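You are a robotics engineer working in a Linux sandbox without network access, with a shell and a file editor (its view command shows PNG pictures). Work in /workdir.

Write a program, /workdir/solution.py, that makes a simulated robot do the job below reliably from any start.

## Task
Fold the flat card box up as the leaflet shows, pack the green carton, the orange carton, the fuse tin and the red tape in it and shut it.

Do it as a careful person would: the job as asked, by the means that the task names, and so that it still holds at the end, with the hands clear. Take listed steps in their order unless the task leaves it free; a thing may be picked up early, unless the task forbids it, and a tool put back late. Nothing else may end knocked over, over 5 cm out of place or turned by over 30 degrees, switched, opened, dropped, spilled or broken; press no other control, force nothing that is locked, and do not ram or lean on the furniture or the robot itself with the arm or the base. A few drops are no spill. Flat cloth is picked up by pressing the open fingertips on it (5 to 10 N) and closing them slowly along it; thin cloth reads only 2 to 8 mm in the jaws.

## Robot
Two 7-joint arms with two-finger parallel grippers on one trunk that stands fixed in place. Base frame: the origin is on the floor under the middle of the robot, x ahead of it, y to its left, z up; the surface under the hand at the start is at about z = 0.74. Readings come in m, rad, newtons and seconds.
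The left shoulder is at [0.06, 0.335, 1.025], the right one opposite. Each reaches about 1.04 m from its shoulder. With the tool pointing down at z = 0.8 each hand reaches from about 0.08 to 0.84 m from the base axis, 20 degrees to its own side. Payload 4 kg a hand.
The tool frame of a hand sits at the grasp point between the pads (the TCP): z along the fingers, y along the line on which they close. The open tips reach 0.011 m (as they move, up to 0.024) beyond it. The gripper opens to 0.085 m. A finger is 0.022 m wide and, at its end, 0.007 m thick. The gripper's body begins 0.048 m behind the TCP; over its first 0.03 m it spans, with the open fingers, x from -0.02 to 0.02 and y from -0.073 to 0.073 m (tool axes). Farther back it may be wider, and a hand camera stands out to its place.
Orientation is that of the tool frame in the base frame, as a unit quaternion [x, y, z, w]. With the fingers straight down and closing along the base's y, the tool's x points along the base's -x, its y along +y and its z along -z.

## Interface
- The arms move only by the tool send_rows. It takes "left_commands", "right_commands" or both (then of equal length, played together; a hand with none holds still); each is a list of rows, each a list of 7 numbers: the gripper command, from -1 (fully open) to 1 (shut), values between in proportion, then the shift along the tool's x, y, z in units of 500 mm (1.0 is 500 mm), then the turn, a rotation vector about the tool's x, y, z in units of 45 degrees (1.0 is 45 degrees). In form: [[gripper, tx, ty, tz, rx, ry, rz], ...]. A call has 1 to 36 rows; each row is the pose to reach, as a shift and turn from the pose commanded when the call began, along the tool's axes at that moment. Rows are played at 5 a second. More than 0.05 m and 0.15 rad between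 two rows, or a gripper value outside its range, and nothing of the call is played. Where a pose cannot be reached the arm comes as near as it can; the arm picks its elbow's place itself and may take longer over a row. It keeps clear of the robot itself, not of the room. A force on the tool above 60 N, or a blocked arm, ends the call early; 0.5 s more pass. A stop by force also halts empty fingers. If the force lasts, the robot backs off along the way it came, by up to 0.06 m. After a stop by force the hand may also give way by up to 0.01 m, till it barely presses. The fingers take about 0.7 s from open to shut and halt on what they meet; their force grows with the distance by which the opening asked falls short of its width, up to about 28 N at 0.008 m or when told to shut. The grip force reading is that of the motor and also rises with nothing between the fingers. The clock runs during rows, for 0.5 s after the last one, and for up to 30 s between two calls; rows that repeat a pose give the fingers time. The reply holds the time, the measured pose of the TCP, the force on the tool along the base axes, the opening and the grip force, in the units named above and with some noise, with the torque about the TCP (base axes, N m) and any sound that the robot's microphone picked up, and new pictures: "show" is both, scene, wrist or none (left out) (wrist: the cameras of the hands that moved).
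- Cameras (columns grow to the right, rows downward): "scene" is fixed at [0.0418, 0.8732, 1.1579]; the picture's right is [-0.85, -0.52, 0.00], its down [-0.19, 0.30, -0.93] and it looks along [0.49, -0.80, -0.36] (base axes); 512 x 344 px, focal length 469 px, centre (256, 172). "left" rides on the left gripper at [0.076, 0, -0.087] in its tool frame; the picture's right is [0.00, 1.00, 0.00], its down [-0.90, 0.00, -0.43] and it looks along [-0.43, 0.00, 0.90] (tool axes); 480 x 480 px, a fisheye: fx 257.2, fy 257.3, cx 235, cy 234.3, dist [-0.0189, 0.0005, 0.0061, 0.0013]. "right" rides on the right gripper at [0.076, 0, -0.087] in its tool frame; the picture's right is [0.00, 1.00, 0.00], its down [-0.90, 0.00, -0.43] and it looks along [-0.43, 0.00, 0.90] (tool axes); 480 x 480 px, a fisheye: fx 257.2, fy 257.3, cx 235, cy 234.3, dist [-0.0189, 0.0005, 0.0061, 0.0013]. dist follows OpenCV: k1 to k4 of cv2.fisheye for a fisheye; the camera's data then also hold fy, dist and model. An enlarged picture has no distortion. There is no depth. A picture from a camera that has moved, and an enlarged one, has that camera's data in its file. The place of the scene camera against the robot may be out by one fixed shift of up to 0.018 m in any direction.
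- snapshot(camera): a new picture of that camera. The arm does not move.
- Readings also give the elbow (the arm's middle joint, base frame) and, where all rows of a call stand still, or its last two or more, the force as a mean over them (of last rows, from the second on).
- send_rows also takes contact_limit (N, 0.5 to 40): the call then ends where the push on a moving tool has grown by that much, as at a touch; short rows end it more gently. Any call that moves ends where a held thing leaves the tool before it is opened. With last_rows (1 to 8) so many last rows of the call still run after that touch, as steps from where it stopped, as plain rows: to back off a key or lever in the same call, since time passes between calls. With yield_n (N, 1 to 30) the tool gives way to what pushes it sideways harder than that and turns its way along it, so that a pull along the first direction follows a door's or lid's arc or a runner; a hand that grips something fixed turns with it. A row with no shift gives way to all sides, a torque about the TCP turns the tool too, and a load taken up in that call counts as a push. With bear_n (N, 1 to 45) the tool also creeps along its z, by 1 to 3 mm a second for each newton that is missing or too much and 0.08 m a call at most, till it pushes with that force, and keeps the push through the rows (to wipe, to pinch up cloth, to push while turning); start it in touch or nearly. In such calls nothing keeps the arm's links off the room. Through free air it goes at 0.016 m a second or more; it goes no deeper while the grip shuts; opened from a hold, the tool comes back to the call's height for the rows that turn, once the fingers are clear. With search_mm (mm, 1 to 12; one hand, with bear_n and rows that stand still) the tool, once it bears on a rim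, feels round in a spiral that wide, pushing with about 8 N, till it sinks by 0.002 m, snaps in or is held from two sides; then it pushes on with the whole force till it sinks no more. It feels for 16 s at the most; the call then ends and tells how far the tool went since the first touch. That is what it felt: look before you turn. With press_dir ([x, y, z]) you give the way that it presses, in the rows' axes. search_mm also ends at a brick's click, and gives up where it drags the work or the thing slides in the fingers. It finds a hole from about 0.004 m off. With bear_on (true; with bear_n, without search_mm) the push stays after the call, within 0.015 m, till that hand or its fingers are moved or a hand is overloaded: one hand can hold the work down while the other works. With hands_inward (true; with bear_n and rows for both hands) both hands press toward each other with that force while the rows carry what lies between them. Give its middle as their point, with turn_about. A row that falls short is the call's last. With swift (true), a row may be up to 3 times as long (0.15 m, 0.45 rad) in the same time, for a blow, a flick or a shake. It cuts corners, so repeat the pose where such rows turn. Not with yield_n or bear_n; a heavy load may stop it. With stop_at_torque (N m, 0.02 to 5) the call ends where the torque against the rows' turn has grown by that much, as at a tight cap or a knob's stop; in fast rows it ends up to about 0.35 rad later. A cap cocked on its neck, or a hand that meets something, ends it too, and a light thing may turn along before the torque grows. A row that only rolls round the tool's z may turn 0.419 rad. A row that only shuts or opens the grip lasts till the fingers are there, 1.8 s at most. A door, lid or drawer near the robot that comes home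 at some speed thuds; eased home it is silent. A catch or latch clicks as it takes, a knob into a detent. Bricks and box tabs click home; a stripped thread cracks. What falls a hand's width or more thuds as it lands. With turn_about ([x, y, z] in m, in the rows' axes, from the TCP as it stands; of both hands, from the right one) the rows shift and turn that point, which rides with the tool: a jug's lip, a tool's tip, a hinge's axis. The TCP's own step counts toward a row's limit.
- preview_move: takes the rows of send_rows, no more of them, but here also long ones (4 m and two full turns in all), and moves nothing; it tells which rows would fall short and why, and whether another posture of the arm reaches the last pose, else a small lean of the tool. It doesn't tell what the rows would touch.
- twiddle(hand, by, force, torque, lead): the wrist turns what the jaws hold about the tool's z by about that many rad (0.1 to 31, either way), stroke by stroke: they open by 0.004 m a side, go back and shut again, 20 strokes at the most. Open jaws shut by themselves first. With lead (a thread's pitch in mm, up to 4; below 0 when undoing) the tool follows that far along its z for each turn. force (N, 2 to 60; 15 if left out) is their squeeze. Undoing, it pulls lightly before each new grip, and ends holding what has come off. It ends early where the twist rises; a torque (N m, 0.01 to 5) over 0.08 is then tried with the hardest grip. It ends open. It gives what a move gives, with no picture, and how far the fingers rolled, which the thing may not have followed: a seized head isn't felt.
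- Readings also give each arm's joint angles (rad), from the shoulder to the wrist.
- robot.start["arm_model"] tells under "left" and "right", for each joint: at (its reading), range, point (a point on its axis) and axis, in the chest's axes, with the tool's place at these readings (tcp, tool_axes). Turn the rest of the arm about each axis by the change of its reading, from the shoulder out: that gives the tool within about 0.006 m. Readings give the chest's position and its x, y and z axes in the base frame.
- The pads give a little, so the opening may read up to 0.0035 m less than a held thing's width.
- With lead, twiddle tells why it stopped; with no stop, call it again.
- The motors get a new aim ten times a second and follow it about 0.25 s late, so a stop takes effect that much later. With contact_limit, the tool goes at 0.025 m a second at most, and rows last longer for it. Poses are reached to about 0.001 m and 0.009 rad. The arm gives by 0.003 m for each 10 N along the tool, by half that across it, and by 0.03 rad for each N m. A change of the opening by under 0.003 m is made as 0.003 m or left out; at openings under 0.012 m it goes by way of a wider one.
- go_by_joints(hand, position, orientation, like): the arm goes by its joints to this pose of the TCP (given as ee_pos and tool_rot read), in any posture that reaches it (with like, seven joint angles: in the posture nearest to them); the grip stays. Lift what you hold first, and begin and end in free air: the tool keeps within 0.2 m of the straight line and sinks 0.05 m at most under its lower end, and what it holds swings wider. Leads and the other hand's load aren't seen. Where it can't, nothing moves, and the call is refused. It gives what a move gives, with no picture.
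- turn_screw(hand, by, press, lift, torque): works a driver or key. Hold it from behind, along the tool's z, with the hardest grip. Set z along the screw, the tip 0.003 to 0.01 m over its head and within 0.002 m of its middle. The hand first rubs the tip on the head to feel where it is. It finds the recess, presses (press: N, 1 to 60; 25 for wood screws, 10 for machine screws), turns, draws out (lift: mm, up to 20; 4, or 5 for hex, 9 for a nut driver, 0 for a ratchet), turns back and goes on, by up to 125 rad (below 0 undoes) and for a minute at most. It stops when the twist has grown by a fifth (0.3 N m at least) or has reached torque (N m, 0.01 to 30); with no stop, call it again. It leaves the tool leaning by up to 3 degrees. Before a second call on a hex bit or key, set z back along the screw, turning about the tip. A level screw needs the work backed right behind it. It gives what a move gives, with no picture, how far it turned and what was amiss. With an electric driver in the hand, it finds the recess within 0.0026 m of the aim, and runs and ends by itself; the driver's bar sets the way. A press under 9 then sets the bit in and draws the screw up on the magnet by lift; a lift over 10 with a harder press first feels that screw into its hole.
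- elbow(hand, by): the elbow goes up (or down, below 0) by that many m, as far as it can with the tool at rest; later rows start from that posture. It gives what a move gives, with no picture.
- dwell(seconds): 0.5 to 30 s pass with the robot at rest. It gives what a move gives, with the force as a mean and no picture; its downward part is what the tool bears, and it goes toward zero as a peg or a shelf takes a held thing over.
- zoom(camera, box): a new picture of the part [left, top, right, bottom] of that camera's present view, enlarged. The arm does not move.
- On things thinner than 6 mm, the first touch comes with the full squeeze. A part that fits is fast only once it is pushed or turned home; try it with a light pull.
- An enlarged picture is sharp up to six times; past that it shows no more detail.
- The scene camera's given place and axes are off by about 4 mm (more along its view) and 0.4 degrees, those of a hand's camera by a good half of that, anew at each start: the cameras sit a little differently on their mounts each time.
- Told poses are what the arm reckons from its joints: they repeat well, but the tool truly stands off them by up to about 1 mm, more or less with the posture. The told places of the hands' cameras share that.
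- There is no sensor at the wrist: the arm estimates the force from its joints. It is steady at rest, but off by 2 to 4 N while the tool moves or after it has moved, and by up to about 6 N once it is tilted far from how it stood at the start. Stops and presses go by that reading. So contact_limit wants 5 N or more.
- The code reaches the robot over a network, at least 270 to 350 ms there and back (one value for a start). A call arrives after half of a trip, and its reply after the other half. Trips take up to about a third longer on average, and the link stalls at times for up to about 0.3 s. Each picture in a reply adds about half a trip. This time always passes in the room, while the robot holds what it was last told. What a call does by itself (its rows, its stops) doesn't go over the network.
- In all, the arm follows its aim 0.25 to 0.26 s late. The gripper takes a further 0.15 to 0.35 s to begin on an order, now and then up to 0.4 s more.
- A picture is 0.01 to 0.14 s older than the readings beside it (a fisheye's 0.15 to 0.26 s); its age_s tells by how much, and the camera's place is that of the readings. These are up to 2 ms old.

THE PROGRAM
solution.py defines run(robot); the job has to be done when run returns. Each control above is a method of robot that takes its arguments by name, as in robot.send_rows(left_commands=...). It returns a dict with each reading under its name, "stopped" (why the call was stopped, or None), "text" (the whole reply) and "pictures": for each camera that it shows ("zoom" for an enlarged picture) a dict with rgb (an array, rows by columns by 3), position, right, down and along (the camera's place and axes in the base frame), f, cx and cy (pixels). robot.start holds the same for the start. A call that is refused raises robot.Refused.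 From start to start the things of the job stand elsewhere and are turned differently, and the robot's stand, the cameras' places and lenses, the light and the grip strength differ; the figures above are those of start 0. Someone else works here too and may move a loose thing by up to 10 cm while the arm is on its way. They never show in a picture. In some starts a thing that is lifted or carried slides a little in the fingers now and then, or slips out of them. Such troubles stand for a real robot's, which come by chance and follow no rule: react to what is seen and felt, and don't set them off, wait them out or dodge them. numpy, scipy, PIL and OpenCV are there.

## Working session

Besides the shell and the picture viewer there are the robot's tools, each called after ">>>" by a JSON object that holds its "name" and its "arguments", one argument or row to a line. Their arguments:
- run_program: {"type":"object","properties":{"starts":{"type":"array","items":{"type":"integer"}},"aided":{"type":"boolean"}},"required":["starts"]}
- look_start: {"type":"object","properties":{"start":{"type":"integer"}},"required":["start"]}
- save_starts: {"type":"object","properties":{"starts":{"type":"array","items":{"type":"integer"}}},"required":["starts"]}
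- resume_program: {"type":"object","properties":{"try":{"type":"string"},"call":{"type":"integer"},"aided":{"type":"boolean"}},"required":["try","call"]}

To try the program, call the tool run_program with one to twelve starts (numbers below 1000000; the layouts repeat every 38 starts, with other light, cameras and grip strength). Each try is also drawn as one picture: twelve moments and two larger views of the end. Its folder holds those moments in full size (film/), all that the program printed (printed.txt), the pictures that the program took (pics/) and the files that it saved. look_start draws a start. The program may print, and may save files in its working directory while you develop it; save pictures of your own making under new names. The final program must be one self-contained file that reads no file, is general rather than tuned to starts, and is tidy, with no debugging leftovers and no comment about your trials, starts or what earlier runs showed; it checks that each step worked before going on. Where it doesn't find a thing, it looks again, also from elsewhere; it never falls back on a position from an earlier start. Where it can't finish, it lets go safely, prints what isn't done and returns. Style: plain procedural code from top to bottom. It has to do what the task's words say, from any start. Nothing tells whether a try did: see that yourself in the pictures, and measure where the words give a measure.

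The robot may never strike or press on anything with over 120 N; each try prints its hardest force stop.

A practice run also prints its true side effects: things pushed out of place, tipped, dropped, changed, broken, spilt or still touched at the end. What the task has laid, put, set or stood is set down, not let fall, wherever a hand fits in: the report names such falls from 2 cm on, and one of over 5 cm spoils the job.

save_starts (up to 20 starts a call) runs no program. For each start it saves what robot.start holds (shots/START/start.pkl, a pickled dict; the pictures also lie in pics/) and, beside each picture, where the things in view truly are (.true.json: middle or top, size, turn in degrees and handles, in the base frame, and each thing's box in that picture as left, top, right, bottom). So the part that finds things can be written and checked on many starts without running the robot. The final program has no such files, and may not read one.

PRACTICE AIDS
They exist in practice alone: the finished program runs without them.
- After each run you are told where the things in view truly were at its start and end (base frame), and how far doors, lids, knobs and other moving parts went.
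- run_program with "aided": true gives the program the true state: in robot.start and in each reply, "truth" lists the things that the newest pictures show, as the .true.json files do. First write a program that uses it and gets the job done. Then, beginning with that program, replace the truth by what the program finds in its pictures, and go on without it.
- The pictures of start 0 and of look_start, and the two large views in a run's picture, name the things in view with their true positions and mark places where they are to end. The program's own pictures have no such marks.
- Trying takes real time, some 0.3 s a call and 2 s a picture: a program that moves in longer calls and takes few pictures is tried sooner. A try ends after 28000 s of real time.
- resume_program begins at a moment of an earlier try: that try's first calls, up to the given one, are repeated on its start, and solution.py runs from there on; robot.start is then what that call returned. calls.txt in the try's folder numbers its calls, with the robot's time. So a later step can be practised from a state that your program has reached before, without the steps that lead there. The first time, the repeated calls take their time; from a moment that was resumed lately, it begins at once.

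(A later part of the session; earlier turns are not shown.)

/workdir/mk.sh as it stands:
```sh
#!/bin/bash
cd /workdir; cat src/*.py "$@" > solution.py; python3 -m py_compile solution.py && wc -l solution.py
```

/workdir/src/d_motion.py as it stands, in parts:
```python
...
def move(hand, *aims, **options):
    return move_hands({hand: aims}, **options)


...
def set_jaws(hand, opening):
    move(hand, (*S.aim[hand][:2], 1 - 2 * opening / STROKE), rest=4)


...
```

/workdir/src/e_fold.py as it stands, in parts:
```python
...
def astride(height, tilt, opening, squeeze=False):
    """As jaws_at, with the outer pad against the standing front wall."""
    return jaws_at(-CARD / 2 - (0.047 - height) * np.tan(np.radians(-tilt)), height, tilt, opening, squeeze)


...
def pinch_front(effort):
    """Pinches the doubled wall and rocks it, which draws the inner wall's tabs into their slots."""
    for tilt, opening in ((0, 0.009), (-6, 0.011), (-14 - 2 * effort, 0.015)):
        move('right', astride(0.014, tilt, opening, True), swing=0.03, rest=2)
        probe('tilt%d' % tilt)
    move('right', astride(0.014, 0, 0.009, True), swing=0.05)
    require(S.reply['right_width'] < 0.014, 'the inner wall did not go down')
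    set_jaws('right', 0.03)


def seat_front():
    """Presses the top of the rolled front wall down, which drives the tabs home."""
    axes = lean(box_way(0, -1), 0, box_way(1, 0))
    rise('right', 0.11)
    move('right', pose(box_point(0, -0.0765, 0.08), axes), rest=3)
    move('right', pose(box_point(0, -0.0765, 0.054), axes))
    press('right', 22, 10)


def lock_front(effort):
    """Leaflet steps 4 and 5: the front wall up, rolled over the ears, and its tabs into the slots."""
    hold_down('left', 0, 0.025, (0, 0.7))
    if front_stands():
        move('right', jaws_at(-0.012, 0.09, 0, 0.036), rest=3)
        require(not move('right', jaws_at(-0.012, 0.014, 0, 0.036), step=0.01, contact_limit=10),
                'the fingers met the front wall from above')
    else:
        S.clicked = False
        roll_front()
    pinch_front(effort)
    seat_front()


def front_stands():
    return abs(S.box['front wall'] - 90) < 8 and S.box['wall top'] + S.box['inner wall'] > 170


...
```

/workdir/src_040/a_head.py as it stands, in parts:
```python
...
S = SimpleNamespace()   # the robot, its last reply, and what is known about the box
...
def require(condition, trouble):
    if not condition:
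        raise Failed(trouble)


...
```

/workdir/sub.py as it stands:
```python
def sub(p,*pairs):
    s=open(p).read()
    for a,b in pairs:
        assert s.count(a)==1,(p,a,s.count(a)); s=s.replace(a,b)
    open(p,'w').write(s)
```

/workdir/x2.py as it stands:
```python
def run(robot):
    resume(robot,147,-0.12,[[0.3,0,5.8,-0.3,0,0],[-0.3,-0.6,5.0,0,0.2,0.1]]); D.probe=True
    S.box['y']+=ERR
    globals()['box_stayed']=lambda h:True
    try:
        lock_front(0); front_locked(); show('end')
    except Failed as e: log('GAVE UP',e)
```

>>> {"name": "resume_program", "arguments": {
  "try": "040_start10",
  "call": 147,
  "aided": true
}}

```text
start 10: the program ran to its end; ended at 428 s after 34 calls; force stops 0; side effects: none; picture: runs/042_start10/film.png
truly, at the start (base frame, m): flat card box middle [0.431, 0.107, 0.741], turned 38.0 degrees; green carton middle [0.426, -0.366, 0.765], turned -72.0 degrees; flat card box inside top [0.43, 0.108, 0.743], turned 38.0 degrees; orange carton middle [0.346, -0.392, 0.763], turned -72.0 degrees; fuse tin middle [0.39, -0.255, 0.761], turned -162.0 degrees; red tape middle [0.31, -0.281, 0.76], turned -162.0 degrees; flat card box inner wall middle [0.526, -0.016, 0.741], turned to 0.0 degrees (shut 90.0, open 0.0); flat card box wall top middle [0.51, 0.004, 0.741], turned to -0.0 degrees (shut 90.0, open 0.0); small goods board middle [0.367, -0.321, 0.745], turned -162.0 degrees; flat card box front wall middle [0.494, 0.024, 0.741], turned to -0.0 degrees (shut 90.0, open 0.0); flat card box right front ear middle [0.59, 0.095, 0.741], turned to -0.0 degrees (shut 90.0, open 0.0); flat card box left front ear middle [0.402, -0.05, 0.741], turned to -0.0 degrees (shut 90.0, open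 0.0); flat card box right side middle [0.525, 0.18, 0.741], turned to 0.0 degrees (shut 90.0, open 0.0); flat card box left side middle [0.336, 0.034, 0.741], turned to 0.0 degrees (shut 90.0, open 0.0); box leaflet middle [0.878, 0.065, 0.873], turned -84.0 degrees; flat card box back wall middle [0.367, 0.19, 0.741], turned to -0.0 degrees (shut 90.0, open 0.0)
truly, at the end (base frame, m): flat card box middle [0.512, 0.087, 0.742], turned 1.0 degrees; green carton middle [0.426, -0.366, 0.765], turned -72.0 degrees; flat card box inside top [0.512, 0.089, 0.743], turned 1.0 degrees; orange carton middle [0.346, -0.392, 0.763], turned -72.0 degrees; fuse tin middle [0.39, -0.255, 0.761], turned -162.0 degrees; red tape middle [0.31, -0.281, 0.76], turned -162.0 degrees; flat card box left back ear middle [0.439, 0.165, 0.764], turned to 86.0 degrees (shut 90.0, open 0.0); flat card box right back ear middle [0.581, 0.169, 0.764], turned to 86.3 degrees (shut 90.0, open 0.0); flat card box wall top middle [0.514, 0.009, 0.786], turned to 93.9 degrees (shut 90.0, open 0.0); flat card box left side middle [0.415, 0.085, 0.764], turned to 90.3 degrees (shut 90.0, open 0.0); flat card box right side middle [0.608, 0.09, 0.764], turned to 90.1 degrees (shut 90.0, open 0.0); flat card box back wall middle [0.509, 0.191, 0.742], turned to -0.0 degrees (shut 90.0, open 0.0); flat card box inner wall middle [0.514, 0.012, 0.764], turned to 85.2 degrees (shut 90.0, open 0.0); flat card box front wall middle [0.514, 0.005, 0.764], turned to 89.4 degrees (shut 90.0, open 0.0); flat card box left front ear middle [0.446, 0.007, 0.764], turned to 89.6 degrees (shut 90.0, open 0.0); flat card box right front ear middle [0.581, 0.01, 0.764], turned to 89.6 degrees (shut 90.0, open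 0.0)
truly, parts that move: flat card box inner wall turns from 90 (shut) to 0 (open) degrees: 0 at the start, 0 to 108.8 on the way, 85.2 at the end; flat card box wall top turns from 90 (shut) to 0 (open) degrees: -0 at the start, -0 to 97.9 on the way, 93.9 at the end; flat card box front wall turns from 90 (shut) to 0 (open) degrees: -0 at the start, -0 to 90.7 on the way, 89.4 at the end; flat card box right front ear turns from 90 (shut) to 0 (open) degrees: -0 at the start, -0 to 96.8 on the way, 89.6 at the end; flat card box left front ear turns from 90 (shut) to 0 (open) degrees: -0 at the start, -0 to 96.3 on the way, 89.6 at the end; flat card box right side turns from 90 (shut) to 0 (open) degrees: 0 at the start, 0 to 90.2 on the way, 90.1 at the end; flat card box left side turns from 90 (shut) to 0 (open) degrees: 0 at the start, 0 to 90.3 on the way, 90.3 at the end; flat card box back wall turns from 90 (shut) to 0 (open) degrees: -0 at the start, -0 to -0 on the way, -0 at the end
```

```bash
cd /workdir; cut -c1-190 runs/042_start10/log.txt; echo "ERR=-0.0025" > e.py; ./mk.sh dev.py e.py x2.py
```

```text
resume WT=57 IW=9 LS=84 LFE=86 LBE=86 RS=82 RFE=86 RBE=86
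   .up F[ 0 -5 -1] w85.1 tip[  1 -48  59] FW=84 LFE=89 RFE=90
   .d4 F[0 0 5] w33.7 tip[  1 -67  26] FW=90 WT=98 IW=30 LS=90 RS=90
   .d5 F[ 1 -1  2] w30.0 tip[  1 -72   9] IW=57
   .d6 F[ 0 -2  3] w25.1 tip[  0 -74  12] WT=82 IW=80 LFE=93 RFE=92
   .tilt0 F[ 2 -2 -2] w9.2 tip[  0 -79  13] WT=72 IW=109 LFE=90 RFE=90
   .tilt-6 F[-1  0  0] w11.2 tip[  0 -80  13] WT=77 IW=104
     > heard: click, click
   .tilt-14 F[-2 -1  4] w15.5 tip[  0 -83  14] WT=79 IW=101
  look201 r 0.91 e(-0.4,-0.9,0.0)  FW91/89 WT93/94 IW85/85
end WT=94 IW=85
1418 solution.py
```

>>> {"name": "resume_program", "arguments": {
  "try": "040_start10",
  "call": 147,
  "aided": true
}}

```text
start 10: the program ran to its end; ended at 422 s after 30 calls; force stops 0; side effects: none; picture: runs/043_start10/film.png
truly, at the start (base frame, m): flat card box middle [0.431, 0.107, 0.741], turned 38.0 degrees; green carton middle [0.426, -0.366, 0.765], turned -72.0 degrees; flat card box inside top [0.43, 0.108, 0.743], turned 38.0 degrees; orange carton middle [0.346, -0.392, 0.763], turned -72.0 degrees; fuse tin middle [0.39, -0.255, 0.761], turned -162.0 degrees; red tape middle [0.31, -0.281, 0.76], turned -162.0 degrees; flat card box inner wall middle [0.526, -0.016, 0.741], turned to 0.0 degrees (shut 90.0, open 0.0); flat card box wall top middle [0.51, 0.004, 0.741], turned to -0.0 degrees (shut 90.0, open 0.0); small goods board middle [0.367, -0.321, 0.745], turned -162.0 degrees; flat card box front wall middle [0.494, 0.024, 0.741], turned to -0.0 degrees (shut 90.0, open 0.0); flat card box right front ear middle [0.59, 0.095, 0.741], turned to -0.0 degrees (shut 90.0, open 0.0); flat card box left front ear middle [0.402, -0.05, 0.741], turned to -0.0 degrees (shut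 90.0, open 0.0); flat card box right side middle [0.525, 0.18, 0.741], turned to 0.0 degrees (shut 90.0, open 0.0); flat card box left side middle [0.336, 0.034, 0.741], turned to 0.0 degrees (shut 90.0, open 0.0); box leaflet middle [0.878, 0.065, 0.873], turned -84.0 degrees; flat card box back wall middle [0.367, 0.19, 0.741], turned to -0.0 degrees (shut 90.0, open 0.0)
truly, at the end (base frame, m): flat card box middle [0.51, 0.086, 0.741], turned 1.0 degrees; green carton middle [0.426, -0.366, 0.765], turned -72.0 degrees; flat card box inside top [0.51, 0.088, 0.743], turned 1.0 degrees; orange carton middle [0.346, -0.392, 0.763], turned -72.0 degrees; fuse tin middle [0.39, -0.255, 0.761], turned -162.0 degrees; red tape middle [0.31, -0.281, 0.76], turned -162.0 degrees; flat card box wall top middle [0.512, 0.008, 0.787], turned to 79.4 degrees (shut 90.0, open 0.0); flat card box left back ear middle [0.437, 0.165, 0.764], turned to 86.1 degrees (shut 90.0, open 0.0); flat card box right back ear middle [0.579, 0.168, 0.764], turned to 86.3 degrees (shut 90.0, open 0.0); flat card box left side middle [0.414, 0.084, 0.764], turned to 90.2 degrees (shut 90.0, open 0.0); flat card box right side middle [0.606, 0.088, 0.764], turned to 90.2 degrees (shut 90.0, open 0.0); flat card box inner wall middle [0.512, 0.012, 0.766], turned to 99.5 degrees (shut 90.0, open 0.0); flat card box back wall middle [0.508, 0.19, 0.742], turned to 0.0 degrees (shut 90.0, open 0.0); flat card box front wall middle [0.512, 0.004, 0.764], turned to 89.5 degrees (shut 90.0, open 0.0); flat card box left front ear middle [0.444, 0.006, 0.764], turned to 89.6 degrees (shut 90.0, open 0.0); flat card box right front ear middle [0.58, 0.009, 0.764], turned to 89.6 degrees (shut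 90.0, open 0.0)
truly, parts that move: flat card box inner wall turns from 90 (shut) to 0 (open) degrees: 0 at the start, 0 to 108.9 on the way, 99.5 at the end; flat card box wall top turns from 90 (shut) to 0 (open) degrees: -0 at the start, -0 to 97.9 on the way, 79.4 at the end; flat card box front wall turns from 90 (shut) to 0 (open) degrees: -0 at the start, -0 to 90.6 on the way, 89.5 at the end; flat card box right front ear turns from 90 (shut) to 0 (open) degrees: -0 at the start, -0 to 91.1 on the way, 89.6 at the end; flat card box left front ear turns from 90 (shut) to 0 (open) degrees: -0 at the start, -0 to 91.1 on the way, 89.6 at the end; flat card box right side turns from 90 (shut) to 0 (open) degrees: 0 at the start, 0 to 90.2 on the way, 90.2 at the end; flat card box left side turns from 90 (shut) to 0 (open) degrees: 0 at the start, 0 to 90.3 on the way, 90.2 at the end; flat card box back wall turns from 90 (shut) to 0 (open) degrees: -0 at the start, -0 to 0.3 on the way, 0 at the end
```

```bash
cd /workdir; cut -c1-190 runs/043_start10/log.txt
```

```text
resume WT=57 IW=9 LS=84 LFE=86 LBE=86 RS=82 RFE=86 RBE=86
   .up F[ 0 -5  4] w84.8 tip[  2 -47  63] FW=84 WT=62 LFE=89 RFE=90
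   .d4 F[0 0 6] w33.7 tip[  0 -65  28] FW=89 WT=98 IW=28 LS=90 RS=90
   .d5 F[0 2 6] w30.0 tip[ -1 -70   8] IW=60
   .d6 F[-3 -5  1] w14.9 tip[ -1 -76  11] FW=91 WT=71 IW=109
   .tilt0 F[ 0  4 -4] w9.6 tip[ -1 -76  12] 
   .tilt-6 F[ 1  4 -3] w11.2 tip[ -1 -77  13] 
   .tilt-14 F[ 0  2 -2] w15.5 tip[ -1 -80  13] 
  look201 r 0.89 e(-0.7,-0.8,-0.1)  FW91/90 WT93/79 IW85/100
end WT=79 IW=100
```

```bash
cd /workdir && python3 - <<'E'
from sub import sub
sub('src/e_fold.py',
('''    move('right', astride(0.014, 0, 0.009, True), swing=0.05)
    set_jaws('right', 0.03)
''','''    move('right', astride(0.014, 0, 0.009, True), swing=0.05)
    require(S.reply['right_width'] < 0.014, 'the inner wall did not go down')
    set_jaws('right', 0.03)
'''),
('''    standing = front_stands()
    if standing:
''','''    if front_stands():
'''),
('''    if standing or S.clicked:
        seat_front()
''','''    seat_front()
'''))
E
./mk.sh dev.py e.py x2.py; cat e.py
```

```text
1417 solution.py
ERR=-0.0025
```

>>> {"name": "resume_program", "arguments": {
  "try": "040_start10",
  "call": 147,
  "aided": true
}}

```text
start 10: the program ran to its end; ended at 429 s after 34 calls; force stops 0; side effects: none; picture: runs/044_start10/film.png
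truly, at the start (base frame, m): flat card box middle [0.431, 0.107, 0.741], turned 38.0 degrees; green carton middle [0.426, -0.366, 0.765], turned -72.0 degrees; flat card box inside top [0.43, 0.108, 0.743], turned 38.0 degrees; orange carton middle [0.346, -0.392, 0.763], turned -72.0 degrees; fuse tin middle [0.39, -0.255, 0.761], turned -162.0 degrees; red tape middle [0.31, -0.281, 0.76], turned -162.0 degrees; flat card box inner wall middle [0.526, -0.016, 0.741], turned to 0.0 degrees (shut 90.0, open 0.0); flat card box wall top middle [0.51, 0.004, 0.741], turned to -0.0 degrees (shut 90.0, open 0.0); small goods board middle [0.367, -0.321, 0.745], turned -162.0 degrees; flat card box front wall middle [0.494, 0.024, 0.741], turned to -0.0 degrees (shut 90.0, open 0.0); flat card box right front ear middle [0.59, 0.095, 0.741], turned to -0.0 degrees (shut 90.0, open 0.0); flat card box left front ear middle [0.402, -0.05, 0.741], turned to -0.0 degrees (shut 90.0, open 0.0); flat card box right side middle [0.525, 0.18, 0.741], turned to 0.0 degrees (shut 90.0, open 0.0); flat card box left side middle [0.336, 0.034, 0.741], turned to 0.0 degrees (shut 90.0, open 0.0); box leaflet middle [0.878, 0.065, 0.873], turned -84.0 degrees; flat card box back wall middle [0.367, 0.19, 0.741], turned to -0.0 degrees (shut 90.0, open 0.0)
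truly, at the end (base frame, m): flat card box middle [0.512, 0.084, 0.742], turned 1.0 degrees; green carton middle [0.426, -0.366, 0.765], turned -72.0 degrees; flat card box inside top [0.512, 0.086, 0.743], turned 1.0 degrees; orange carton middle [0.346, -0.392, 0.763], turned -72.0 degrees; fuse tin middle [0.39, -0.255, 0.761], turned -162.0 degrees; red tape middle [0.31, -0.281, 0.76], turned -162.0 degrees; flat card box left back ear middle [0.439, 0.163, 0.764], turned to 86.1 degrees (shut 90.0, open 0.0); flat card box wall top middle [0.513, 0.006, 0.786], turned to 90.7 degrees (shut 90.0, open 0.0); flat card box right back ear middle [0.581, 0.166, 0.764], turned to 86.3 degrees (shut 90.0, open 0.0); flat card box left side middle [0.415, 0.082, 0.764], turned to 90.3 degrees (shut 90.0, open 0.0); flat card box right side middle [0.608, 0.086, 0.764], turned to 90.3 degrees (shut 90.0, open 0.0); flat card box back wall middle [0.509, 0.189, 0.742], turned to -0.0 degrees (shut 90.0, open 0.0); flat card box inner wall middle [0.513, 0.01, 0.764], turned to 88.4 degrees (shut 90.0, open 0.0); flat card box front wall middle [0.513, 0.003, 0.764], turned to 89.3 degrees (shut 90.0, open 0.0); flat card box left front ear middle [0.446, 0.004, 0.764], turned to 89.6 degrees (shut 90.0, open 0.0); flat card box right front ear middle [0.581, 0.007, 0.764], turned to 89.6 degrees (shut 90.0, open 0.0)
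truly, parts that move: flat card box inner wall turns from 90 (shut) to 0 (open) degrees: 0 at the start, 0 to 107.5 on the way, 88.4 at the end; flat card box wall top turns from 90 (shut) to 0 (open) degrees: -0 at the start, -0 to 97.7 on the way, 90.7 at the end; flat card box front wall turns from 90 (shut) to 0 (open) degrees: -0 at the start, -0 to 90.6 on the way, 89.3 at the end; flat card box right front ear turns from 90 (shut) to 0 (open) degrees: -0 at the start, -0 to 91.1 on the way, 89.6 at the end; flat card box left front ear turns from 90 (shut) to 0 (open) degrees: -0 at the start, -0 to 91.1 on the way, 89.6 at the end; flat card box right side turns from 90 (shut) to 0 (open) degrees: 0 at the start, 0 to 90.3 on the way, 90.3 at the end; flat card box left side turns from 90 (shut) to 0 (open) degrees: 0 at the start, 0 to 90.3 on the way, 90.3 at the end; flat card box back wall turns from 90 (shut) to 0 (open) degrees: -0 at the start, -0 to 0.6 on the way, -0 at the end
```

```bash
cd /workdir; cut -c1-190 runs/044_start10/log.txt
```

```text
resume WT=57 IW=9 LS=84 LFE=86 LBE=86 RS=82 RFE=86 RBE=86
   .up F[-2 -6  5] w84.8 tip[  2 -46  63] FW=85 WT=62 LFE=89 RFE=90
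   .d4 F[0 0 4] w34.0 tip[  1 -65  30] FW=88 WT=98 IW=25 LS=90 RS=90
   .d5 F[-1  2  6] w30.4 tip[  0 -70   7] IW=60
   .d6 F[-1 -6 -1] w12.9 tip[  0 -78   9] FW=91 WT=73 IW=107
   .tilt0 F[ 0  4 -7] w9.2 tip[  0 -77  10] 
   .tilt-6 F[-1  2 -3] w11.2 tip[  0 -78  12] 
   .tilt-14 F[ 0  1 -2] w15.5 tip[  0 -81  12] 
     > heard: click, click
  look201 r 0.86 e(-0.3,-0.8,0.2)  FW91/89 WT93/91 IW85/88
end WT=91 IW=88
```

```bash
cd /workdir && ./mk.sh dev.py && cp -r src src_045
```

```text
1409 solution.py
```

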